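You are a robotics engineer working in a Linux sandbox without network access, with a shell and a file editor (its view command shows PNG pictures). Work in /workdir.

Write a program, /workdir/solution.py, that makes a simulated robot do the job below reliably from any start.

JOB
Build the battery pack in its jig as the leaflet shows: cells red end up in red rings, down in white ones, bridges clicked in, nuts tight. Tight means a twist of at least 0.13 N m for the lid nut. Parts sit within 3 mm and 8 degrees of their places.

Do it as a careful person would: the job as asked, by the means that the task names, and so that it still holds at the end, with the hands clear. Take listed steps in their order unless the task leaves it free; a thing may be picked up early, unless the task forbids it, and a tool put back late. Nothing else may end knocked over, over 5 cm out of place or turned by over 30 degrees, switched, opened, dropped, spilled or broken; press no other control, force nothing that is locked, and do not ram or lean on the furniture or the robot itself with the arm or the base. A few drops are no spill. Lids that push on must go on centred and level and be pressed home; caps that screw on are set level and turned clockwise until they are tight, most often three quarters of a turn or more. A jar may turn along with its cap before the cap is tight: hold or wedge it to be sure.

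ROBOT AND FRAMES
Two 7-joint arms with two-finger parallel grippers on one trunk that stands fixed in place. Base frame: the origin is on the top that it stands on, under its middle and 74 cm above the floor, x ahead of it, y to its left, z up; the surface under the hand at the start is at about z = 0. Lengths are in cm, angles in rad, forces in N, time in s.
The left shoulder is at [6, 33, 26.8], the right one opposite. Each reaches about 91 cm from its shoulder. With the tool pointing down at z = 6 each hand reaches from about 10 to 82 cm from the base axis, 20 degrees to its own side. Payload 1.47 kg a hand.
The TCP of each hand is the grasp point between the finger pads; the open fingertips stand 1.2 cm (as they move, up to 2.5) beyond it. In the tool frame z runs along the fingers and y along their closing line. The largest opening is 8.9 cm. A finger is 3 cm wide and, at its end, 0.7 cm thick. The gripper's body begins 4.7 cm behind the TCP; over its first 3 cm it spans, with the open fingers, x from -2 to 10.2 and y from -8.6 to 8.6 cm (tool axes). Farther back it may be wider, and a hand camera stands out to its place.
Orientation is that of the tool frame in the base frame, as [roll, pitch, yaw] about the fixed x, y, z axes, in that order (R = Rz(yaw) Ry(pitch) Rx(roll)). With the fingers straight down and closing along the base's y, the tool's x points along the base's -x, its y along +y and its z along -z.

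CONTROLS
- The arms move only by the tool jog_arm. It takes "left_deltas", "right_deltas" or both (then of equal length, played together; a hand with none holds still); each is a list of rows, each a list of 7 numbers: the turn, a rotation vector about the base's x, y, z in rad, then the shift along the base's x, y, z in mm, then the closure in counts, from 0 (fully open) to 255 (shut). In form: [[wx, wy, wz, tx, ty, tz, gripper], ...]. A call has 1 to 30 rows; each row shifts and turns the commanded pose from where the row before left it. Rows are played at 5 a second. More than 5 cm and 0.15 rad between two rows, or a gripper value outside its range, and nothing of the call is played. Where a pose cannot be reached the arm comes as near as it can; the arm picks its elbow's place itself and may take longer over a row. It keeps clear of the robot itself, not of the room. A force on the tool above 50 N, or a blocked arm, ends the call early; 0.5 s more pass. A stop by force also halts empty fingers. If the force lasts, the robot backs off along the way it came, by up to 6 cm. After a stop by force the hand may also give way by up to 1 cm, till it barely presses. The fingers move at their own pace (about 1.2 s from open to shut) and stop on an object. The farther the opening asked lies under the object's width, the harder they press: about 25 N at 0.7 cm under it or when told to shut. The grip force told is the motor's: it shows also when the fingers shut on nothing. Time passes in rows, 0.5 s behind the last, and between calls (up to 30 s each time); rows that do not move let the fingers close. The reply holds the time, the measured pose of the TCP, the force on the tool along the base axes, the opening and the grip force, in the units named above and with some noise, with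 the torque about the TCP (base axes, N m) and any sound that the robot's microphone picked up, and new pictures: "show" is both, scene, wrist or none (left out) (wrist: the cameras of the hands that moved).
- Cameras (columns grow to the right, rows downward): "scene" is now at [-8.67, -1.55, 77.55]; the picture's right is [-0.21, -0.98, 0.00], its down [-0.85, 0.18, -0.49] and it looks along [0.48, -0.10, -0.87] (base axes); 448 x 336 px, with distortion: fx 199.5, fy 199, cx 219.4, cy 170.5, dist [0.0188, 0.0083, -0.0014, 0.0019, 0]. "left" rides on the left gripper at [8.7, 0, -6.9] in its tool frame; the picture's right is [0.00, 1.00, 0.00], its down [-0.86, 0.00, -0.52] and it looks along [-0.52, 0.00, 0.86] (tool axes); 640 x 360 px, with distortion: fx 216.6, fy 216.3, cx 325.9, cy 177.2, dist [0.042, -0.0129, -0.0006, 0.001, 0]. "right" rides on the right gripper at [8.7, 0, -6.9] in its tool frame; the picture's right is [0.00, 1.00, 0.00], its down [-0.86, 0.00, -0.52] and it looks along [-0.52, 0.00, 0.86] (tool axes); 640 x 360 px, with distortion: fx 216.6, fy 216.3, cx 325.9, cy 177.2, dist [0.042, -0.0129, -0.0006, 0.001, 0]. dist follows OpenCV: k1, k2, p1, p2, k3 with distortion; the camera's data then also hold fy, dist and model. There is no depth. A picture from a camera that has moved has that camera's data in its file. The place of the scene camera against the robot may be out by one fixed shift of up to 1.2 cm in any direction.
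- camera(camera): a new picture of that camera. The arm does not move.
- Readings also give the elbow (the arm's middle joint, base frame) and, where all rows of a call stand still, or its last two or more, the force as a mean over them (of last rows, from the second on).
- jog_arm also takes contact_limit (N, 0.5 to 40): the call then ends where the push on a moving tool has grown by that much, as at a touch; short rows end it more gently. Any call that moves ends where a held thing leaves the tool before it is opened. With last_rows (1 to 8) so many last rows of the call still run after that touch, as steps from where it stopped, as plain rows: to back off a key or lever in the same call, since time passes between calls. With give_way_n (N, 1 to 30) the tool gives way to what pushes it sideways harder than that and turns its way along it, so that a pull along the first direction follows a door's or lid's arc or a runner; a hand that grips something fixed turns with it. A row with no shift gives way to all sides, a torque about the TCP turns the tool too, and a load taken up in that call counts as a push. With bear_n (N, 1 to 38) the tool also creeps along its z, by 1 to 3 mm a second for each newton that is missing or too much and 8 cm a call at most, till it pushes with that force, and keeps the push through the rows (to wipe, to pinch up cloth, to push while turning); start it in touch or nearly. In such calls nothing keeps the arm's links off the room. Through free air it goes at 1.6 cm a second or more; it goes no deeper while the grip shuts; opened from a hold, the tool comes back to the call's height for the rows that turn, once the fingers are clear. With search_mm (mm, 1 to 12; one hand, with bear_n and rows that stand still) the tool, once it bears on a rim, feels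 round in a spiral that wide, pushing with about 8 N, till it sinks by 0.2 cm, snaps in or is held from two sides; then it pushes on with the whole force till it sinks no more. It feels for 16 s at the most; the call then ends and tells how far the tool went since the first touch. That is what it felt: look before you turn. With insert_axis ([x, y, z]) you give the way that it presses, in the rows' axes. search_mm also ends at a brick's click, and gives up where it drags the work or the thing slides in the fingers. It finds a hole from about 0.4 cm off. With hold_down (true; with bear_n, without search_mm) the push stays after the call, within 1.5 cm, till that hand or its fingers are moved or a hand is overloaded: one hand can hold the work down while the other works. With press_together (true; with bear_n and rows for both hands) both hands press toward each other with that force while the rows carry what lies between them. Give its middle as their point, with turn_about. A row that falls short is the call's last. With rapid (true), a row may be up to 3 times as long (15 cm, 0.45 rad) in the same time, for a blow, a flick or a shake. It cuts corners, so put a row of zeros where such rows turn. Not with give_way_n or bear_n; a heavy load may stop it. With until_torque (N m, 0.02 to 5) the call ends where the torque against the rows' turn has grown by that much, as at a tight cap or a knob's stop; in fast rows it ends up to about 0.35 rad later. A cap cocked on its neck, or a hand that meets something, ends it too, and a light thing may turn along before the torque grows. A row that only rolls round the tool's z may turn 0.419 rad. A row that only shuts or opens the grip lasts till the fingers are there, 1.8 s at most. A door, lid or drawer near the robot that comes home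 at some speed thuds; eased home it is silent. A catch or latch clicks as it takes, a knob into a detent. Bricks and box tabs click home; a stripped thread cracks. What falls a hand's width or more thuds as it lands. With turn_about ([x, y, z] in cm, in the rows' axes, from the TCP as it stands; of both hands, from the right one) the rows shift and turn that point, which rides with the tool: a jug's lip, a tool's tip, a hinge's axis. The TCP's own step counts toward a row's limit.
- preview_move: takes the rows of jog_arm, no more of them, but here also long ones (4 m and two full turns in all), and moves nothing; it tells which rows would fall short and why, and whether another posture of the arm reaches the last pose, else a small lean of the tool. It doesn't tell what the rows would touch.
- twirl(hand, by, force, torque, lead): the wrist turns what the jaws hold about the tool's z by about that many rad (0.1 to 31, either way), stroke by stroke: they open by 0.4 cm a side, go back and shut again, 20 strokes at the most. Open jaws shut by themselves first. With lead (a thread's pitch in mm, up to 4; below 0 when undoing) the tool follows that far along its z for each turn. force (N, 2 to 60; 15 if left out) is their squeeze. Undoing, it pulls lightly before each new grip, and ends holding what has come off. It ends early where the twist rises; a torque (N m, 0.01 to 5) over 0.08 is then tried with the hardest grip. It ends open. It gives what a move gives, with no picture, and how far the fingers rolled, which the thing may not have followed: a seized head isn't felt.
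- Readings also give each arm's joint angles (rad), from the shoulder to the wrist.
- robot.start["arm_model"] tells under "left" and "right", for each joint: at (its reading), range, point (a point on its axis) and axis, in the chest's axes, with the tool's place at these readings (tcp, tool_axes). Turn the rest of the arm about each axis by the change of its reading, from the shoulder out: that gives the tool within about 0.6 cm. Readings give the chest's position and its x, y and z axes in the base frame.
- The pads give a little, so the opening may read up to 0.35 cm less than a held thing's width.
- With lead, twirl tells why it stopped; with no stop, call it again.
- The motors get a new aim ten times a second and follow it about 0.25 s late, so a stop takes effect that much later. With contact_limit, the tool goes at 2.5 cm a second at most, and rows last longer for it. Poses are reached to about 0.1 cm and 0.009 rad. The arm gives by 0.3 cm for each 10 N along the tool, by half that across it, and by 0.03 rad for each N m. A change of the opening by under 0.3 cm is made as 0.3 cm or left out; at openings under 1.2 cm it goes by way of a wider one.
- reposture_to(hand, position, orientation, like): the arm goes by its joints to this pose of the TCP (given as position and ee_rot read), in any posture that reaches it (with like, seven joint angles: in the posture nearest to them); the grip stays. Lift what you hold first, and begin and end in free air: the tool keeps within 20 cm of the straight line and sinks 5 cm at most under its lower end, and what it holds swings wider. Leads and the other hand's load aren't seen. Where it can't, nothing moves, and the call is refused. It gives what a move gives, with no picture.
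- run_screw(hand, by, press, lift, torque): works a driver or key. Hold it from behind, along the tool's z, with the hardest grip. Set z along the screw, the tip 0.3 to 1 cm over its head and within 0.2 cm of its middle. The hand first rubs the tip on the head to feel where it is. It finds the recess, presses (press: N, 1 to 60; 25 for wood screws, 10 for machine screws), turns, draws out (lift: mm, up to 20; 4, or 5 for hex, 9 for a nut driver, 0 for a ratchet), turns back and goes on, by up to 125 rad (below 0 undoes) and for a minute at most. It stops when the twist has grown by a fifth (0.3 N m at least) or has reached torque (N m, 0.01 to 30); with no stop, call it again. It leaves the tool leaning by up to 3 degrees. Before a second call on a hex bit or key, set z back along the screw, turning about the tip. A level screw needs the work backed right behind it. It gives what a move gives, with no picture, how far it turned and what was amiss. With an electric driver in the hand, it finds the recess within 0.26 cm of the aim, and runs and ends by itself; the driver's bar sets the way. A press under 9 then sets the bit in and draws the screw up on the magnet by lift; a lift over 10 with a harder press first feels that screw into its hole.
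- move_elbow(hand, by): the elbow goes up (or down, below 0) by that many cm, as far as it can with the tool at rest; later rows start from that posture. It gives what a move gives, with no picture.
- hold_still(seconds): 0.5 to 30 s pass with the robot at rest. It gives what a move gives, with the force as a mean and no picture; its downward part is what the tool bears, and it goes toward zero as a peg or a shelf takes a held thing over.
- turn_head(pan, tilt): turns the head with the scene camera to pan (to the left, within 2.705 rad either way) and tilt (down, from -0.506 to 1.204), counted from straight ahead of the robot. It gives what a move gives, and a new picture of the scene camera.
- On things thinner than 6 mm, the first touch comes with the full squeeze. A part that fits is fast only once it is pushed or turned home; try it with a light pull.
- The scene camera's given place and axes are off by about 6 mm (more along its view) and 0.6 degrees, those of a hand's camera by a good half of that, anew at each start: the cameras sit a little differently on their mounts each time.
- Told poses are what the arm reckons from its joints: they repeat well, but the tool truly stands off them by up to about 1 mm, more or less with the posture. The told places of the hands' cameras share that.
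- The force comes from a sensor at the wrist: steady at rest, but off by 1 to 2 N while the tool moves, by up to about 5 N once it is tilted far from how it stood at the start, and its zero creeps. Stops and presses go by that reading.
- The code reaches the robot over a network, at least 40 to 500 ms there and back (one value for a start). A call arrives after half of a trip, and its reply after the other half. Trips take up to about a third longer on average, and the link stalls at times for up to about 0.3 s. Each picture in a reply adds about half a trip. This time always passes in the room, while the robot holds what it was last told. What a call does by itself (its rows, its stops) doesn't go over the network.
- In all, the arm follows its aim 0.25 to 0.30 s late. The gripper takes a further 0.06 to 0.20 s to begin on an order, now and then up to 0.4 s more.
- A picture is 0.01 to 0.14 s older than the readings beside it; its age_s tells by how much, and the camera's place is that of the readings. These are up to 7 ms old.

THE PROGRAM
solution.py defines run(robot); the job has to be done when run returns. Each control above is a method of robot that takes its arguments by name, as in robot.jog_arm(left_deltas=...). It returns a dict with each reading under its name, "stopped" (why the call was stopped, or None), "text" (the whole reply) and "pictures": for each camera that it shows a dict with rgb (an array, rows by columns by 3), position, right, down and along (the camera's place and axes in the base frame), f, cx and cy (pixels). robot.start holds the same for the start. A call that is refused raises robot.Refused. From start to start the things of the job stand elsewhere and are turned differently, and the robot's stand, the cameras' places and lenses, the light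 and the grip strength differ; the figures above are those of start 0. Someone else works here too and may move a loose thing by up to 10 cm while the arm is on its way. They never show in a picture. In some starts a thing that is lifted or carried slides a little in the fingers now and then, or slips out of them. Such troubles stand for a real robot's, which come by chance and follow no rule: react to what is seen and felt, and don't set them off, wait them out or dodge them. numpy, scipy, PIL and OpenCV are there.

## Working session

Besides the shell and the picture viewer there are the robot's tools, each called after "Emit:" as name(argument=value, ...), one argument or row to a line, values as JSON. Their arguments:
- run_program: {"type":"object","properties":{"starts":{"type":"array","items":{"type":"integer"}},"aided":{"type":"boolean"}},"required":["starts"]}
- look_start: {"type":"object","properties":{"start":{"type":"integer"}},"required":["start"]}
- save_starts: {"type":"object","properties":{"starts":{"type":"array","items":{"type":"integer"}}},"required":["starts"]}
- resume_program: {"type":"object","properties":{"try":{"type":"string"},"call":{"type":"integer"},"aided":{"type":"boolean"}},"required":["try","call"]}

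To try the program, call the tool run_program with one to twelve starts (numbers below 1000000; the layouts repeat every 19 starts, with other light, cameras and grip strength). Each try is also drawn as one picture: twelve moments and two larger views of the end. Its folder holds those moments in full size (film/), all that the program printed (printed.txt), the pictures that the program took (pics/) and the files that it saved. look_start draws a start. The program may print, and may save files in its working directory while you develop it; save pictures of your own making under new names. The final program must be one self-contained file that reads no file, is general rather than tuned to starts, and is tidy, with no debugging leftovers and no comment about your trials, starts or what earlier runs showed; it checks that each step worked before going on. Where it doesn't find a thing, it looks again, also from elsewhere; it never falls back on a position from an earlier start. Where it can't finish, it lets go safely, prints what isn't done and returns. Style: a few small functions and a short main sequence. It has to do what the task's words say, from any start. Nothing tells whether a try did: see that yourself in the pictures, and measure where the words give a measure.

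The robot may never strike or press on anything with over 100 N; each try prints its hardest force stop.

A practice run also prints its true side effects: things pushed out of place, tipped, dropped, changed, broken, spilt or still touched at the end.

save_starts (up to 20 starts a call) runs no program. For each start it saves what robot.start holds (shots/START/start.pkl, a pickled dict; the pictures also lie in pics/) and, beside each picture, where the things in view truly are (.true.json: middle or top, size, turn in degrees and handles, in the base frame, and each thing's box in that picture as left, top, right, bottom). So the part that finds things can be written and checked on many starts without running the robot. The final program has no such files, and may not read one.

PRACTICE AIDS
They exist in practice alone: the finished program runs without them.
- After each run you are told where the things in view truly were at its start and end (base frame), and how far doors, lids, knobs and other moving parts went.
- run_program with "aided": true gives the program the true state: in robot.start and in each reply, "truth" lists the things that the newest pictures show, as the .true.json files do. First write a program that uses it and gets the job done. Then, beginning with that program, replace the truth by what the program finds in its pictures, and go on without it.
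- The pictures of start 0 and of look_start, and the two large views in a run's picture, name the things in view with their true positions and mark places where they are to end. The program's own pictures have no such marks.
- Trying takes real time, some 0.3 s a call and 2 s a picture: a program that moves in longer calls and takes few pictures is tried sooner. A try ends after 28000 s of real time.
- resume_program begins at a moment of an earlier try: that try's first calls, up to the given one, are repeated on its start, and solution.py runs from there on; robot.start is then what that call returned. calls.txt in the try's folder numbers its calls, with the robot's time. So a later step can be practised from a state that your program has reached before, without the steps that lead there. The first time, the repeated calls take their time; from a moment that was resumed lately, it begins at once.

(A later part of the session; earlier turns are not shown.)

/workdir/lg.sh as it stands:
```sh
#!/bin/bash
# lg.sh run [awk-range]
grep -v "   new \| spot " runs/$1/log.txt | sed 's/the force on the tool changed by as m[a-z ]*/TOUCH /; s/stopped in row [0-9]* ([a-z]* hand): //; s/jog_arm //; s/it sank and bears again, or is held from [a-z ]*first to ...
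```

```bash
cd /workdir && grep -h "heard" runs/015*/replies.txt | sort | uniq -c; grep -h "^stopped" runs/015*/replies.txt | sed 's/in row [0-9]* //; s/(\(left\|right\) hand)//; s/[0-9]\+ N/X N/g' | cut -c1-200 | sort | uniq -c | sort -rn; ./lg.sh 015_start69 | awk '/SEATED True.*lid/{f=1} f' | grep -v "line_up" | cut -c1-170 | head -40
```

```text
     32 heard: snap
      3 heard: thud
    278 stopped : the force on the tool changed by as much as was asked; the commanded pose now lies on the row's line, as far along as the tool got
     14 stopped: the twist at the wrist rose to the torque asked for
      7 stopped: the grip shut on nothing
      7 stopped : the force on the tool passed its limit at X N (the readings are from after the stop); the commanded pose is now the measured one
      6 stopped: the jaws are shut, and hold nothing
      6 stopped : it sank and bears again, or is held from two sides; the commanded pose is now the measured one
      4 stopped : the held thing left the tool; the commanded pose is now the measured one
 637.0 #196 SEATED True 0.83 0.98 lid [28.67 -9.56 10.1 ] t0 y-90.6 err [ 0.07 -0.06 0. ] t0 y-90.0
 637.0 #196 plan right cost 1.3 g0.0 w2.2 lean 0,0 yaw 75,104 from [ 38.16 -19.52 1.45]
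 641.7 #197 refresh True [0.1 0.01] [0.57, 0.83, 0.94, 0.94] nut [ 38.27 -19.53 1.45] t0 y0.2 err [ 0.17 0.07 -0.05] t0 y-75.0
 650.5 #201 grip 2.24
 656.0 #203 inspect [-0.01 0.01 -0. ] [ 0. 0.4 -0. ] [0.64, 0.21, 0.08, 0.09] nut [28.7 -4.4 14.08] t0 y-76.0 err [-0. 0.1 -0.02] t3 y-47.0
 661.3 #205 right {'cl': 3} TOUCH [28.63 -4.27 14.08] F [-1. 0.3 -3.2] w 2.2
 661.3 #205 lower 0.42
 683.9 #206 right twirl {} the grip shut on nothing [28.79 -4.82 14.12] F [ 1. -2.3 -0.7] w 1.32
 704.2 #207 right twirl {} the grip shut on nothing [28.54 -4.86 14.04] F [-0.2 0.1 -1. ] w 0.0
 706.7 #208 right twirl {} the jaws are shut, and hold nothing [28.54 -4.87 14.04] F [-0.2 0. -0.8] w 0.0
 706.7 #208 attempt TROUBLE a nut did not get tight
 706.7 #208 regain
 706.7 #208 recover
 724.6 #212 SEATED False 0.06 0.0 nut [28.65 -4.32 11.45] t0 y-90.2 err [-4.85 5.58 9.55] t90 y-173.0
 724.6 #212 search
 765.3 #221 right reposture_to {} None [ 3.61 -9.21 22.49] F [-0.2 -0.3 -1.4] w 8.88
 776.1 #224 right reposture_to {} None [40.23 -9.44 22.52] F [ 0.3 -0.4 -0.7] w 8.88
 795.4 #228 plan right cost 1.4 g0.0 w2.2 lean 0,0 yaw -119,-75 from [ 36.67 -25.61 1.45]
 800.8 #229 refresh True [0.11 0.01] [0.17, 0.18, 0.88, 0.88] nut [ 36.74 -25.68 1.45] t0 y0.2 err [ 0.14 0.02 -0.05] t0 y165.0
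 808.9 #232 grip 2.12
 814.6 #234 inspect [-0. -0.01 -0. ] [0. 0.33 0. ] [0.74, 0.05, 0.1, 0.06] nut [28.68 -4.32 14.18] t0 y104.9 err [ 0.08 0.08 -0.02] t0 y-150.0
 819.8 #236 right {'cl': 3} TOUCH [28.58 -4.24 14. ] F [ 0.6 0.1 -0.5] w 2.12
 819.8 #236 lower 0.31
 880.0 #237 right twirl {} None [28.54 -4.18 13.72] F [ 0.4 -0.2 -1. ] w 3.28
 966.6 #238 right twirl {} None [28.52 -4.23 13.46] F [-0.1 -0.1 -0.8] w 3.28
 983.5 #239 right twirl {} the twist at the wrist rose to the torque asked for [28.53 -4.28 13.46] F [ 0.3 -0.2 -0.8] w 3.4
 987.7 #241 SEATED True 0.86 0.88 nut [28.53 -4.24 11.45] t0 y-90.0 err [0.03 0.06 0.05] t0 y125.0
 987.7 #241 plan None
 987.7 #241 plan right cost 4.1 g1.8 w2.2 lean 0,0 yaw 0,-0 from [33.62 -9.81 1.45]
 996.2 #242 refresh TROUBLE a nut is not where it was
 996.2 #242 attempt TROUBLE a nut is not where it was
 996.2 #242 regain
 996.2 #242 recover
1013.5 #246 right reposture_to {} None [ 22.99 -14.67 24.56] F [ 0. 0.3 -0.8] w 8.88
1015.6 #247 SEATED False 0.08 0.0 nut [ 28.54 -14.68 11.45] t0 y-90.0 err [ 0.04 -10.38 0.05] t0 y125.0
1015.6 #247 search
1015.6 #247 plan None
1015.6 #247 plan right cost 8.0 g3.8 w2.2 lean 30,30 yaw 135,90 from [ -7.31 -32.26 0.65]
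1026.0 #248 refresh TROUBLE a nut is not where it was
1026.0 #248 attempt TROUBLE a nut is not where it was
```

```bash
cd /workdir; wc -l src/*.py; ls; ls runs | tail -30
```

```text
  201 src/10_geometry.py
   61 src/20_things.py
   61 src/25_kinds.py
  231 src/30_vision.py
  191 src/40_arms.py
  140 src/50_bench.py
  190 src/60_finding.py
  112 src/70_planning.py
  145 src/80_handling.py
  196 src/90_building.py
   70 src/dev.py
 1598 total
__pycache__
build.sh
ed.py
kin.py
lg.sh
lib.py
m4.pkl
mos.py
mounts.pkl
off.py
pics
runs
shots
sim.py
solution.py
src
start0
t1.py
t10.py
t11.py
t12.py
t13.py
t14.py
t15.py
t16.py
t17.py
t18.py
t19.py
t2.py
t20.py
t21.py
t22.py
t23.py
t24.py
t25.py
t26.py
t27.py
t28.py
t29.py
t3.py
t4.py
t5.py
t6.py
t7.py
t8.py
t9.py
truth_all.txt
tw.py
v
xlib.py
xp.py
011_start23
012_start24
012_start25
012_start26
012_start28
012_start29
012_start30
012_start33
012_start34
012_start35
012_start36
012_start37
012_start38
013_start39
013_start40
013_start43
013_start52
014_start2
015_start57
015_start59
015_start60
015_start61
015_start65
015_start66
015_start67
015_start69
015_start72
015_start73
015_start74
015_start75
```

```bash
cd /workdir; cat src/90_building.py src/80_handling.py
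```

```text
# ---------------------------------------------------------------- building the pack

TIGHT = 0.17                     # N m, with a margin over the 0.13 that the job asks for


def line_up(bench, arm, seat):
    """Measures the held part and the pack from one picture, and brings the part right over its seat."""
    kind = arm.load.kind
    over = aloft(bench, arm, bench.pack @ seat @ inv(arm.load.frame))
    aside = over[:3, 1] * np.sign(over[:3, 1] @ [-1, 0.1, 0]) * 7 * (kind.shape.radius > 5)
    travel(bench, arm, shift(aside) @ over, show="wrist")
    view = inspect(bench, arm)
    view.scene = view.scene[2:]
    pack, support = fit(bench.stack, [view], bench.pack, (0.2, 0.2, 0, 0, 0, 0.01), (5, 3, 2))
    if support > 0.4:
        bench.pack = pack
    tool = bench.pack @ seat @ inv(arm.load.frame)
    check(arm.glide(aloft(bench, arm, tool), raised(tool, kind.rim + 0.8)))
    aim(arm, raised(tool, kind.rim + 0.8))


def above_seat(bench, arm, seat):
    middle = arm.load.kind.shape.middle
    return (apply(arm.held, middle) - apply(bench.pack @ seat, middle))[2]


def lower(bench, arm, seat, force):
    """Lowers the held part until it touches. Gives its height over its seat."""
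    stopped = arm.glide(raised(arm.tool, -above_seat(bench, arm, seat) - 0.5), pace=0.2, contact_limit=force)
    if stopped and "force on the tool changed" not in stopped:
        raise Trouble(stopped)
    return above_seat(bench, arm, seat)


def bear(arm, force, **options):
    """Presses straight down. Tells whether a search found its hole."""
    stopped = arm.play([np.zeros(6)] * 6, bear_n=force, insert_axis=[0, 0, -1], **options) or ""
    if "left the tool" in stopped:
        raise Trouble(stopped)
    return "it sank" in stopped


def slide_home(bench, arm, seat):
    """Lowers a part that needs no force into its seat, feeling for the way if it catches."""
    for _ in range(2):
        if lower(bench, arm, seat, 7) < 0.55:
            return True
        bear(arm, 9, search_mm=5)
    return above_seat(bench, arm, seat) < 0.55


def click_home(bench, arm, seat):
    """Brings a bridge's pins into their holes and presses until it snaps."""
    arm.heard = ""
    if lower(bench, arm, seat, 5) > 0.3 and not bear(arm, 9, search_mm=5) and above_seat(bench, arm, seat) > 0.3:
        return False
    if "snap" not in arm.heard:
        bear(arm, 20)
    if "snap" not in arm.heard:
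        let_go(arm)
        raise Trouble("a bridge did not click in")
    return True


def tighten(arm):
    """Turns the nut between the fingers until it is tight. Gives how far it went down."""
    arm.load, start = None, arm.tool[2, 3]
    arm.aim_width(NUTS.grasps[0].width + WIDE)
    for _ in range(3):
        stopped = arm.call("twirl", hand=arm.side, by=31, lead=0.7, torque=TIGHT)["stopped"]
        if stopped and "rose to the torque" in stopped:
            return start - arm.tool[2, 3]
    raise Trouble("a nut did not get tight")


def screw_home(bench, arm, seat):
    """Sets a nut on its rod and turns it until it is tight."""
    if lower(bench, arm, seat, 3) > 0.55 and not bear(arm, 6, search_mm=4) and above_seat(bench, arm, seat) > 0.55:
        return False
    if tighten(arm) < 0.15:
        raise Trouble("a nut did not run down its rod")
    return True


def seated(bench, views, kind, seat):
    """Whether the views show a part of the kind in its seat."""
    place = bench.pack @ seat
    frame, support = fit(kind.shape, views, place, (0.15, 0.15, 0.15, 0.02, 0.02, 0.03), (5, 3, 2))
    return support * colouring(kind.shape, views, frame) > SURE and offset(frame, place)[0] < 0.5


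def finish(bench, kind, seat):
    """Presses in a bridge, or tightens a nut, that stands in its seat without being held."""
    grasp = kind.grasps[0]
    if kind is BRIDGES:
        grasp = grasp._replace(frame=raised(grasp.frame, 1.2), width=0.1)
    move = plan(bench, [Part(kind, bench.pack @ seat)], bench.pack @ seat @ kind.turns, [grasp])
    if not move:
        raise Trouble(f"a {kind.name} cannot be reached in its seat")
    arm, tool = move.arm, move.goal @ grasp.frame
    park(bench, arm.other)
    arm.aim_width(grasp.width + WIDE * (kind is NUTS))
    travel(bench, arm, raised(tool, 2.5))
    aim(arm, raised(tool, 2.5))
    check(arm.glide(raised(tool, 0.2), pace=0.4, contact_limit=6))
    if kind is NUTS:
        tighten(arm)
    else:
        bear(arm, 28)
    let_go(arm)


def regain(bench, kind, seat):
    """Clears the hands and looks for a part that has gone missing. Tells whether it was in its seat."""
    recover(bench)
    places = [arm.tool[:3, 3] * [1, 1, 0] for arm in bench.arms if not arm.parked]
    if not bench.missing(kind):
        return False
    views = [look(bench, bench.arms, (bench.pack @ seat)[:3, 3], 22, yaw) for yaw in (0, np.pi)]
    if not seated(bench, views, kind, seat):
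        spot(bench, views)
        search(bench, [kind], places)
        return False
    if kind in (BRIDGES, NUTS):
        finish(bench, kind, seat)
    return True


def attempt(bench, kind, seat):
    """Takes one step toward having a part of the kind in its seat. Tells whether it is there."""
    if not bench.loose(kind):
        raise Trouble(f"no {kind.name} was found")
    parts = [part for part in bench.loose(kind) if kind is not NUTS or part.frame[2, 2] > 0.998]
    grasps = [grasp for grasp in kind.grasps
              if grasp.cost < (0.1 if kind is NUTS else 3) and (seat @ grasp.frame)[2, 2] < -0.8]
    move = plan(bench, parts, bench.pack @ seat @ kind.turns, grasps)
    if not move:
        relay(bench, kind, kind.rests[int(seat[2, 2] < 0)])
        return False
    turned = inv(bench.pack) @ move.goal
    if not take(bench, move):
        return False
    home = {BRIDGES: click_home, NUTS: screw_home}.get(kind, slide_home)
    for _ in range(3):
        line_up(bench, move.arm, turned)
        if home(bench, move.arm, turned):
            let_go(move.arm)
            if not seated(bench, [picture(bench, move.arm)], kind, seat):
                raise Trouble(f"a {kind.name} is not seen in its place")
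            return True
    raise Trouble(f"a {kind.name} did not go into its place")


def fit_part(bench, kind, seat):
    """Gets a part of the kind into its seat, in spite of troubles on the way."""
    for trial in range(10):
        try:
            if (trial and regain(bench, kind, seat)) or attempt(bench, kind, seat):
                bench.stack = Shape(*bench.stack.solids, *kind.shape.placed(seat))
                bench.built.append(kind)
                return
        except Trouble as trouble:
            print(f"Trying again: {trouble}.")
    raise Trouble(f"a {kind.name} could not be fitted")


def seats(colours):
    """Each step of the leaflet: a kind of part and its seat in the pack's frame."""
    cells = [(CELLS, shift([*pocket, 0.4]) @ CELLS.rests[colour != "red"]) for pocket, colour in zip(POCKETS, colours)]
    bridges = [(BRIDGES, shift([x, 0, 6.9]) @ spin(np.pi / 2)) for x, _ in POCKETS[:3]]
    nuts = [(NUTS, shift([x, 0, 10])) for x in ENDS]
    return [*cells, (UPPERS, raised(UP, 5.9)), *bridges, (BOARDS, raised(UP, 8.4)), (LIDS, raised(UP, 8.6)), *nuts]


def withdraw(bench):
    """Sets down whatever is held and takes both hands out of the way."""
    for _ in range(3):
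        with contextlib.suppress(Trouble):
            recover(bench)
            for arm in bench.arms:
                park(bench, arm)
            return


def run(robot):
    bench = Bench(robot)
    try:
        for kind, seat in seats(survey(bench)):
            fit_part(bench, kind, seat)
        print("The pack is built.")
    except Trouble as trouble:
        left = [kind.name for kind in KINDS if bench.built.count(kind) < kind.count]
        print(f"Stopped because {trouble}. Not fitted: {', '.join(left)}.")
    withdraw(bench)


# ---------------------------------------------------------------- taking and setting down

def backed(tool, distance=1.5):
    return tool @ shift(-Z * distance)


def aim(arm, goal):
    """Brings the tool to a pose nearby as exactly as the arm can."""
    for _ in range(3):
        distance, turn = offset(arm.tool, goal)
        if distance > 0.07 or turn > 0.01:
            check(arm.glide(goal))


def refresh(bench, arm, part):
    """Fits a part anew to the hand's picture. Tells whether it still lies about as was thought."""
    view, kind, old = picture(bench, arm), part.kind, part.frame
    view.scene = bench.bodies(part)
    merit, frame = examine(bench, [view], kind, old, 8)
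    if merit < 0.65:
        starts = guesses(bench, [view], kind, 1, part.middle, (5, 5))
        others = [examine(bench, [view], kind, start, 8) for start in starts]
        merit, frame = max([(merit + 0.08, frame), *others], key=lambda result: result[0])
    if merit < SURE + 0.08:
        bench.parts.remove(part)
        raise Trouble(f"a {kind.name} is not where it was")
    part.frame = frame
    distance, turn = offset(frame, old)
    return distance < 1.2 and turn < 0.2


def grip(arm, kind, frame, width):
    """Shuts the fingers on a part at a pose and makes sure that they hold it."""
    stopped = arm.set_width(0)
    if stopped or abs(arm.width - width) > 0.4:
        arm.set_width(max(width, arm.width) + NARROW)
        raise Trouble(f"the fingers missed a {kind.name}")
    arm.load, arm.source = Part(kind, inv(arm.tool) @ frame), frame


def take(bench, move):
    """Looks closely at the move's part and takes it. Tells whether it did; if not, the move needs a new plan."""
    arm, part, grasp = move.arm, move.part, move.grasp
    park(bench, arm.other)
    arm.aim_width(grasp.width + WIDE)
    travel(bench, arm, raised(backed(part.frame @ move.turn @ grasp.frame), 4.5), show="wrist")
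    if not refresh(bench, arm, part):
        return False
    tool = part.frame @ move.turn @ grasp.frame
    if np.isinf(crowding(bench, raised(tool, 0.05), grasp.width, WIDE - 0.2, bench.obstacles(part))):
        return False
    aim(arm, raised(backed(tool), 4.5))
    bench.parts.remove(part)
    arm.shunned.append(tool)
    check(arm.glide(backed(tool), tool, pace=0.5, contact_limit=6))
    grip(arm, part.kind, part.frame @ move.turn, grasp.width)
    arm.shunned.pop()
    check(arm.glide(raised(arm.tool, 2), pace=0.7))
    return True


def inspect(bench, arm):
    """Finds from the hand's picture how its part lies in the fingers, where it may have slid. Gives the view."""
    view, kind, held = picture(bench, arm), arm.load.kind, arm.held
    spread = (0.07, 0.15, 0.4, 0.01, 0.03, 0.015)
    fits = [fit(kind.shape, [view], raised(held, -slide), spread, (8, 4, 2), arm.tool[:3, :3])
            for slide in (0, 0.7, 1.4, 2.1)]
    frame, support = max(fits, key=lambda result: result[1] - 0.08 * offset(result[0], held)[0])
    if arm.width < 0.6 or support < 0.3:
        raise Trouble(f"a {kind.name} is not in the hand as it was")
    slide = (apply(held, kind.shape.middle) - apply(frame, kind.shape.middle))[2]
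    arm.load.frame = inv(arm.tool) @ raised(frame, slide * (abs(slide) < 0.45))
    view.scene.append((kind.shape, frame))
    return view


def let_go(arm):
    """Opens the fingers a little and draws them off the part."""
    arm.load = None
    check(arm.set_width(arm.width + NARROW))
    check(arm.glide(backed(arm.tool), raised(backed(arm.tool), 5), pace=1.5, show="wrist"))


def set_down(bench, arm, goals):
    """Sets the held part down at the easiest of some poses."""
    kind, grasp = arm.load.kind, inv(arm.load.frame)
    tools = np.array([raised(goal @ grasp, 0.3) for goal in goals]).reshape(-1, 4, 4)
    costs, wrists = efforts(bench, [arm], tools, round(arm.width, 1), NARROW, bench.obstacles())
    costs += 0.2 * abs(wrists - arm.joints[0, 6])
    if np.isinf(costs.min(initial=np.inf)):
        raise Trouble(f"there is no place to set a {kind.name} down")
    tool = tools[costs.argmin()]
    travel(bench, arm, raised(tool, 2.5))
    arm.glide(raised(tool, -0.9), pace=0.2, contact_limit=4)
    bench.parts.append(Part(kind, goals[costs.argmin()]))
    let_go(arm)


def hand_over(bench, move, grasp):
    """Passes the part that the move's arm holds to the other hand."""
    giver, taker = move.arm, move.arm.other
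    travel(bench, giver, move.goal @ move.grasp.frame, show="wrist")
    inspect(bench, giver)
    tool = giver.held @ grasp.frame
    taker.aim_width(grasp.width + WIDE)
    travel(bench, taker, backed(tool, 14))
    check(taker.glide(backed(tool, 3), pace=2))
    aim(taker, backed(tool, 3))
    check(taker.glide(tool, pace=0.4, contact_limit=6))
    grip(taker, giver.load.kind, giver.held, grasp.width)
    giver.load = None
    check(giver.set_width(giver.width + NARROW))
    check(giver.glide(backed(giver.tool, 14), pace=1.5))
    park(bench, giver)


def relay(bench, kind, rest):
    """Moves a part of the kind to where it lies free and the right way up."""
    parts = sorted(bench.loose(kind), key=lambda part: angle(part.frame[2, :3], rest[2, :3]))
    move = plan(bench, parts[:1], berths(bench, kind, rest, parts[0]), kind.grasps)
    grasp = None
    if not move:
        move, grasp = plan_handover(bench, parts[0], rest)
    if not move:
        bench.parts.remove(parts[0])
        raise Trouble(f"there is no way to take a {kind.name}")
    if take(bench, move):
        if grasp:
            hand_over(bench, move, grasp)
        set_down(bench, move.arm.other if grasp else move.arm, berths(bench, kind, rest))


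def recover(bench):
    """After a trouble, sets down what a hand still holds and lifts both hands clear."""
    for arm in sorted(bench.arms, key=lambda arm: arm.load is not None):
        if arm.load:
            arm.call("hold_still", seconds=1.5)
        if arm.load and arm.width > 0.6:
            rest = max(arm.load.kind.rests, key=lambda rest: rest[2, :3] @ arm.held[2, :3])
            set_down(bench, arm, [*berths(bench, arm.load.kind, rest), arm.source])
        arm.load = None
        if not arm.parked:
            check(arm.glide(backed(arm.tool), aloft(bench, arm, backed(arm.tool))))
```

```bash
cd /workdir; cat src/10_geometry.py src/20_things.py src/25_kinds.py
```

```text
"""Builds the battery pack: cells, upper holder, bridges, board, lid and nuts.

Lengths are in cm, angles in rad, forces in N. A pose is a 4 x 4 matrix.
"""
import collections
import contextlib
import functools
import itertools

import cv2
import numpy as np
from scipy.spatial import cKDTree
from scipy.spatial.transform import Rotation

# ---------------------------------------------------------------- geometry

X, Y, Z = np.eye(3)
DOWN = np.diag([-1.0, 1.0, -1.0])


def rot(vector):
    return cv2.Rodrigues(np.asarray(vector, float))[0]


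def rotvec(matrix):
    return Rotation.from_matrix(matrix).as_rotvec()


def pose(turn=np.eye(3), place=(0, 0, 0)):
    result = np.eye(4)
    result[:3, :3], result[:3, 3] = turn, place
    return result


def shift(vector):
    return pose(place=vector)


def inv(frame):
    return pose(frame[:3, :3].T, -frame[:3, :3].T @ frame[:3, 3])


def apply(frame, points):
    return np.asarray(points, float) @ frame[:3, :3].T + frame[:3, 3]


def spin(yaw):
    return pose(rot(Z * yaw))


def raised(frame, height):
    return shift(Z * height) @ frame


def offset(a, b):
    """How far two poses lie apart, and by what angle."""
    return norm((a - b)[:3, 3]), norm(rotvec(a[:3, :3] @ b[:3, :3].T))


def nudged(frame, step, pivot):
    """The frame turned by step[3:] about the pivot and shifted by step[:3]."""
    turn = rot(step[3:])
    return pose(turn, pivot - turn @ pivot + step[:3]) @ frame


def dot(a, b):
    return np.einsum("...i,...i", a, b)


def norm(vectors):
    return np.sqrt(dot(vectors, vectors))


def unit(vectors):
    return vectors / np.maximum(norm(vectors), 1e-9)[..., None]


def angle(a, b):
    return float(np.arccos(np.clip(unit(a) @ unit(b), -1, 1)))


def heading(vector):
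    return float(np.arctan2(vector[1], vector[0]))


def circle(count):
    angles = np.arange(count) * 2 * np.pi / count
    return np.c_[np.cos(angles), np.sin(angles), np.zeros(count)]


def block(colour, half_x, half_y, low, high, x=0.0, y=0.0, corner=0.0):
    return colour, x, y, half_x, half_y, corner, low, high


def disc(colour, radius, low, high, x=0.0, y=0.0):
    return block(colour, radius, radius, low, high, x, y, radius)


def beyond_outline(x, y, half_x, half_y, corner):
    """How far points lie outside a rounded rectangle round the origin."""
    x, y = abs(x) - half_x + corner, abs(y) - half_y + corner
    return np.hypot(np.maximum(x, 0), np.maximum(y, 0)) + np.minimum(np.maximum(x, y), 0) - corner


def outline(x, y, half_x, half_y, corner, spacing):
    """Points round a rounded rectangle, and the tangents there."""
    inner = np.array([half_x - corner, half_y - corner, 0])
    count = 4 * max(3 if inner.max() < 0.01 else 1, round(corner * np.pi / 2 / spacing))
    normals = circle(count) @ rot(Z * np.pi / count).T
    points = [np.sign(normals) * inner + corner * normals] if corner else []
    tangents = [np.cross(Z, normals)] if corner else []
    for normal in np.round(circle(4)):
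        along = np.cross(Z, normal)
        half = abs(along @ inner)
        steps = max(0, round(2 * half / spacing))
        stops = ((np.arange(steps) + 0.5) / max(steps, 1) * 2 - 1) * half
        points.append(normal * (abs(normal @ inner) + corner) + np.outer(stops, along))
        tangents.append(np.tile(along, (steps, 1)))
    return np.vstack(points) + [x, y, 0], np.vstack(tangents)


class Shape:
    """A body made of upright prisms, each of one colour."""

    FACES = np.vstack([circle(16), Z, -Z])

    def __init__(self, *solids, spacing=0.25, ground="unknown"):
        self.solids, self.spacing = solids, spacing
        self.colours = np.array([solid[0] for solid in solids] + [ground])
        self.dims = np.array([solid[1:] for solid in solids], float)
        x, y, half_x, half_y, corner, low, high = self.dims.T
        self.middles = np.c_[x, y, (low + high) / 2]
        self.halves = np.c_[half_x, half_y, (high - low) / 2]
        self.offsets = self.middles @ self.FACES.T + self.halves @ abs(self.FACES).T
        self.offsets -= np.outer(corner, abs(self.FACES).sum(1) - 1)
        self.low = (self.middles - self.halves).min(0)
        self.high = (self.middles + self.halves).max(0)
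        self.middle = (self.low + self.high) / 2
        self.corners = np.vstack([self.middles + self.halves * signs for signs in itertools.product((-1, 1), repeat=3)])
        self.radius = norm(self.high - self.middle)
        self.outlines = [outline(*dims[:5], spacing * max(1, dims[2] / 12)) for dims in self.dims]

    def cast(self, eye, rays):
        """Distance, solid and face where each ray first meets the body, from 2 cm on (inf, -1 for a miss)."""
        sight = self.middles - eye
        ray, solid = np.nonzero(dot(sight, sight) - (rays @ sight.T) ** 2 < dot(self.halves, self.halves))
        slope = (rays @ self.FACES.T + 1e-9).astype("f4")[ray]
        reach = (self.offsets - self.FACES @ eye).astype("f4")[solid] / slope
        entries = np.where(slope < 0, reach, -np.inf)
        entry = entries.max(1)
        hits = np.flatnonzero((entry > 2) & (entry < np.where(slope > 0, reach, np.inf).min(1)))
        hits = hits[np.argsort(-entry[hits], kind="stable")]
        distances, (solids, faces) = np.full(len(rays), np.inf), np.full((2, len(rays)), -1)
        distances[ray[hits]], solids[ray[hits]], faces[ray[hits]] = entry[hits], solid[hits], entries[hits].argmax(1)
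        return distances, solids, faces

    def rims(self, eye):
        """Points, tangents and solids of the lines that each solid turns to the eye."""
        found = []
        for index, (dims, (points, tangents)) in enumerate(zip(self.dims, self.outlines)):
            low, high = dims[5:]
            facing = dot(tangents[:, 1::-1] * [1, -1], (eye - points)[:, :2]) > 0
            levels = [(high, facing | (eye[2] > high)), (low, facing | (eye[2] < low))][:1 + (high - low > 0.03)]
            lines = [(points[seen] + Z * level, tangents[seen]) for level, seen in levels]
            heights = np.arange(low + self.spacing / 2, high, self.spacing)
            if len(heights) and facing.any():
                around = np.sign(RIM) * (self.halves[index] - dims[4]) + dims[4] * RIM + [*dims[:2], 0]
                sight = around[:, 0] - eye[0] + 1j * (around[:, 1] - eye[1])
                bearing = np.angle(sight * np.conj(sight.mean()))
                for point in around[[bearing.argmin(), bearing.argmax()]]:
                    lines.append((point + np.outer(heights, Z), np.tile(Z, (len(heights), 1))))
            found += [(points, tangents, np.full(len(points), index)) for points, tangents in lines]
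        return [np.concatenate(column) for column in zip(*found)]

    def distance(self, points):
        """How far the nearest of the points stays from the body; below zero if it is inside."""
        x, y, z = points.T.astype("f4")[:, None] - self.middles.T.astype("f4")[..., None]
        half_x, half_y, half_z, corner = np.c_[self.halves, self.dims[:, 4]].T.astype("f4")[..., None]
        return float(np.maximum(beyond_outline(x, y, half_x, half_y, corner), abs(z) - half_z).min(initial=9.0))

    def placed(self, frame):
        """The solids as they stand at a pose that is square to the axes."""
        middles, halves = apply(frame, self.middles), self.halves @ abs(frame[:3, :3]).T
        corners = self.dims[:, 4] * abs(frame[2, 2])
        return [block(colour, half_x, half_y, z - half_z, z + half_z, x, y, corner) for colour, corner, (x, y, z),
                (half_x, half_y, half_z) in zip(self.colours, corners, middles, halves)]

    @functools.cache
    def skin(self, spacing):
        """Points spread over the body's surface."""
        found = []
        for x, y, half_x, half_y, corner, low, high in self.dims[self.halves[:, 2] > 0.015]:
            ring = outline(x, y, half_x, half_y, corner, spacing)[0]
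            found += [ring + Z * level for level in np.linspace(low, high, int((high - low) / spacing) + 2)]
            for scale in np.arange(0, 1, spacing / min(half_x, half_y)):
                found += [(ring - [x, y, 0]) * scale + [x, y, level] for level in (low, high)]
        points = np.vstack(found)
        return points[np.unique(np.round(points / spacing * 1.5), axis=0, return_index=True)[1]]


RIM = circle(96) @ rot(Z * np.pi / 96).T


# ---------------------------------------------------------------- the things of the job

COLOURS = dict(                  # of faces that look up, against the plate's grey
    orange=(1.57, 0.85, 0.39), blue=(0.46, 0.73, 1.17), brass=(1.3, 1.05, 0.55), teal=(0.48, 0.95, 0.91),
    red=(1.3, 0.54, 0.52), dark=(0.42, 0.41, 0.42), white=(1.46, 1.39, 1.3), yellow=(1.36, 1.1, 0.33),
    board=(0.29, 0.51, 0.75), rust=(0.8, 0.42, 0.24), mat=(0.62, 0.83, 1.07), plate=(1, 1, 1),
    steel=(np.nan,) * 3, unknown=(np.nan,) * 3)

PLATE = 0.8                      # top of the jig's plate
ROD_TOP, RING_TOP = 10.7, 1.68   # in the pack's frame: x along the pack, z up from the plate
ENDS = (-5.22, 5.22)
POCKETS = [(x, y) for y in (-1.75, 1.75) for x in (-2.6, 0.0, 2.6)]
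CUPS = [(x, y) for y in (-6.2, -0.7) for x in (-12.5, -17.0, -21.5)]


def lower_holder(ring_colours):
    rings = [(disc(colour, 1.26, 1.53, RING_TOP, *pocket), disc("dark", 0.96, RING_TOP, RING_TOP + 0.002, *pocket))
             for pocket, colour in zip(POCKETS, ring_colours)]
    return Shape(block("dark", 4.16, 3.03, 0, 1.53), block("dark", 6.24, 1.22, 0, 1.53),
                 *(disc("unknown", 0.2, 1.53, ROD_TOP, x) for x in ENDS), *itertools.chain(*rings))


PLATE_TOP = block("unknown", 29.93, 11.92, -0.01, 0, corner=0.8)
STANDS = [block("unknown", 0.4, 1.7, 0, 1.0, x, 0.8) for x in (13.2, 20.8)]
JIG = Shape(block("unknown", 6.65, 3.45, 0, 1.0), *(disc("unknown", 1.35, 0, 1.4, *cup) for cup in CUPS), *STANDS)
CELL = Shape(disc("teal", 0.9, 0, 5.35), disc("red", 0.9, 5.35, 6.43), disc("steel", 0.43, 6.43, 6.5),
             disc("steel", 0.8, -0.002, 0))
UPPER = Shape(block("dark", 4.1, 3.0, 0, 1.4), block("dark", 6.2, 1.2, 0, 1.4),
              *(disc("dark", 0.77, 1.4, 2.5, x) for x in ENDS),
              *(disc("unknown", 0.24, 2.5, 2.502, x) for x in ENDS),
              *(disc("unknown", 0.37, 1.4, 1.402, *pocket) for pocket in POCKETS),
              *(disc("unknown", 1.0, -0.002, 0, *pocket) for pocket in POCKETS))
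BRIDGE = Shape(block("orange", 2.48, 0.7, 0.58, 1.4, corner=0.2), block("rust", 2.48, 0.7, 0.578, 0.58, corner=0.2),
               *(disc("steel", 0.36, 0, 0.578, x) for x in (-1.75, 1.75)), spacing=0.2)
BOARD = Shape(block("board", 6.1, 2.0, 0, 0.18, corner=0.3), block("yellow", 1.0, 0.69, 0.18, 2.2, x=1.2, corner=0.15),
              *(disc("unknown", 0.25, z, z + 0.002, x) for x in ENDS for z in (-0.002, 0.18)))
LID = Shape(block("white", 6.33, 2.81, 0.15, 1.4, corner=0.6),
            block("yellow", 1.74, 1.26, 1.4, 1.402, x=-2.0), block("unknown", 1.1, 0.78, 1.4, 1.402, x=1.22, corner=0.2),
            *(disc("unknown", 0.25, 1.4, 1.402, x) for x in ENDS), *(disc("white", 0.6, 0, 0.15, x) for x in ENDS))
NUT = Shape(disc("blue", 1.08, 0.45, 1.29), disc("brass", 0.7, 0, 0.45), disc("unknown", 0.23, 1.29, 1.292), spacing=0.15)


def tip_reach(width):
    """How far the fingertips stand beyond the TCP at an opening."""
    return np.sqrt(5.5 ** 2 - (width / 2 - 0.85) ** 2) - 2.96


@functools.cache
def gripper(width):
    """The hand at an opening, in the tool frame."""
    tip, gap = tip_reach(width), width / 2
    fingers = [part for side in (-1, 1) for part in (
        block("dark", 1.5, 0.35, tip - 4.2, tip, y=side * (gap + 0.35)),
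        block("dark", 0.95, 0.62, tip - 4.6, tip - 1.0, y=side * (gap + 0.62)),
        block("dark", 1.4, 1.0, tip - 6.0, tip - 4.0, y=side * (gap + 1.1)),
        block("dark", 1.2, 2.2, -8.5, tip - 5.6, y=side * (gap * 0.7 + 3.6)))]
    return Shape(*fingers, block("white", 3.0, 5.5, -10, -4.7, corner=1), block("white", 4.2, 5.5, -28, -9, corner=3),
                 block("dark", 1.5, 2.0, -13.2, -8.3, x=-4.6), block("dark", 3.0, 1.5, -12, -7.5, x=5.5),
                 block("dark", 1.5, 2.6, -10, -5.5, x=8.8))


# ---------------------------------------------------------------- the sorts of parts, and how they can be held

UP, ROUND, OVER, ASIDE = np.eye(4), spin(np.pi), pose(rot(X * np.pi)), pose(rot(X * np.pi / 2))
SPINS = [spin(step * np.pi / 12) for step in range(24)]
SLIDES = (0, -0.9, 0.9)

Grasp = collections.namedtuple("Grasp", "cost frame width")


def pinches(width, centre, depths, steps, slides=SLIDES, yaws=(0,), cost=0.0, end=UP):
    """Grasps across a width of a part, leaning from its top by up to so many steps of 15 degrees."""
    tilts = np.arange(-steps, steps + 1) * np.pi / 12
    return [Grasp(cost + abs(tilt) + 2 * abs(slide) + 3 * (1 - depth / depths[0]),
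                  end @ shift(centre) @ spin(yaw) @ pose(DOWN @ rot(Y * tilt))
                  @ shift([slide, 0, depth - tip_reach(width)]), width)
            for yaw, tilt, slide, depth in itertools.product(yaws, tilts, slides, depths)]


class Kind:
    """A sort of part.

    keys: the colours that give it away; rests: the ways it can lie; turns: the turns that leave it the same;
    rim: how far above its seat it may catch.
    """

    def __init__(self, name, count, shape, keys, rests, turns, rim, grasps):
        self.name, self.count, self.shape, self.keys, self.rim = name, count, shape, keys, rim
        self.rests = [raised(rest, -apply(rest, shape.corners)[:, 2].min()) for rest in rests]
        self.turns = np.array(turns)
        self.grasps = sorted(grasps, key=lambda grasp: grasp.cost)


class Part:
    """A loose part and where it was last seen."""

    def __init__(self, kind, frame):
        self.kind, self.frame = kind, frame

    @property
    def middle(self):
        return apply(self.frame, self.kind.shape.middle)


CELLS = Kind("cell", 6, CELL, ("teal", "red"), (UP, OVER, pose(rot(Y * np.pi / 2)), pose(rot(-Y * np.pi / 2))),
             SPINS, 1.3, [grasp for end in (UP, raised(OVER, 6.5))
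                          for grasp in pinches(1.8, (0, 0, 5.2), (1.3, 0.5, -0.1), 6, end=end)])
UPPERS = Kind("upper holder", 1, UPPER, ("dark",), (UP,), (UP, ROUND), 4.8,
              pinches(6.05, (0, 0, 0.8), (0.55, 0.3), 2))
BRIDGES = Kind("bridge", 3, BRIDGE, ("orange",), (UP, OVER, ASIDE, inv(ASIDE)),
               (UP, ROUND), 0.5, pinches(1.4, (0, 0, 1), (0.32, 0.1), 12)
               + pinches(4.96, (0, 0, 1), (0.32, 0.1), 12, yaws=(np.pi / 2,), cost=2)
               + pinches(4.96, (0, 0, 0.4), (0.1,), 2, yaws=(np.pi / 2,), cost=6, end=raised(ASIDE, 1)))
BOARDS = Kind("board", 1, BOARD, ("board", "yellow"), (UP, ROUND), (UP,), 2.3,
              pinches(1.4, (1.2, 0, 1.4), (0.8, 0.4), 3, yaws=(0, np.pi))
              + pinches(2.0, (1.2, 0, 1.4), (0.8, 0.4), 3, yaws=(-np.pi / 2, np.pi / 2), cost=2))
LIDS = Kind("lid", 1, LID, ("white", "yellow"), (UP, ROUND), (UP,), 2.1,
            pinches(5.6, (0, 0, 0.8), (0.55, 0.3), 2, yaws=(0, np.pi)))
NUTS = Kind("nut", 2, NUT, ("blue",), (UP, OVER), SPINS, 0.7, pinches(2.2, (0, 0, 0.87), (0.5, 0.25), 5))
KINDS = (UPPERS, LIDS, BOARDS, CELLS, BRIDGES, NUTS)
```

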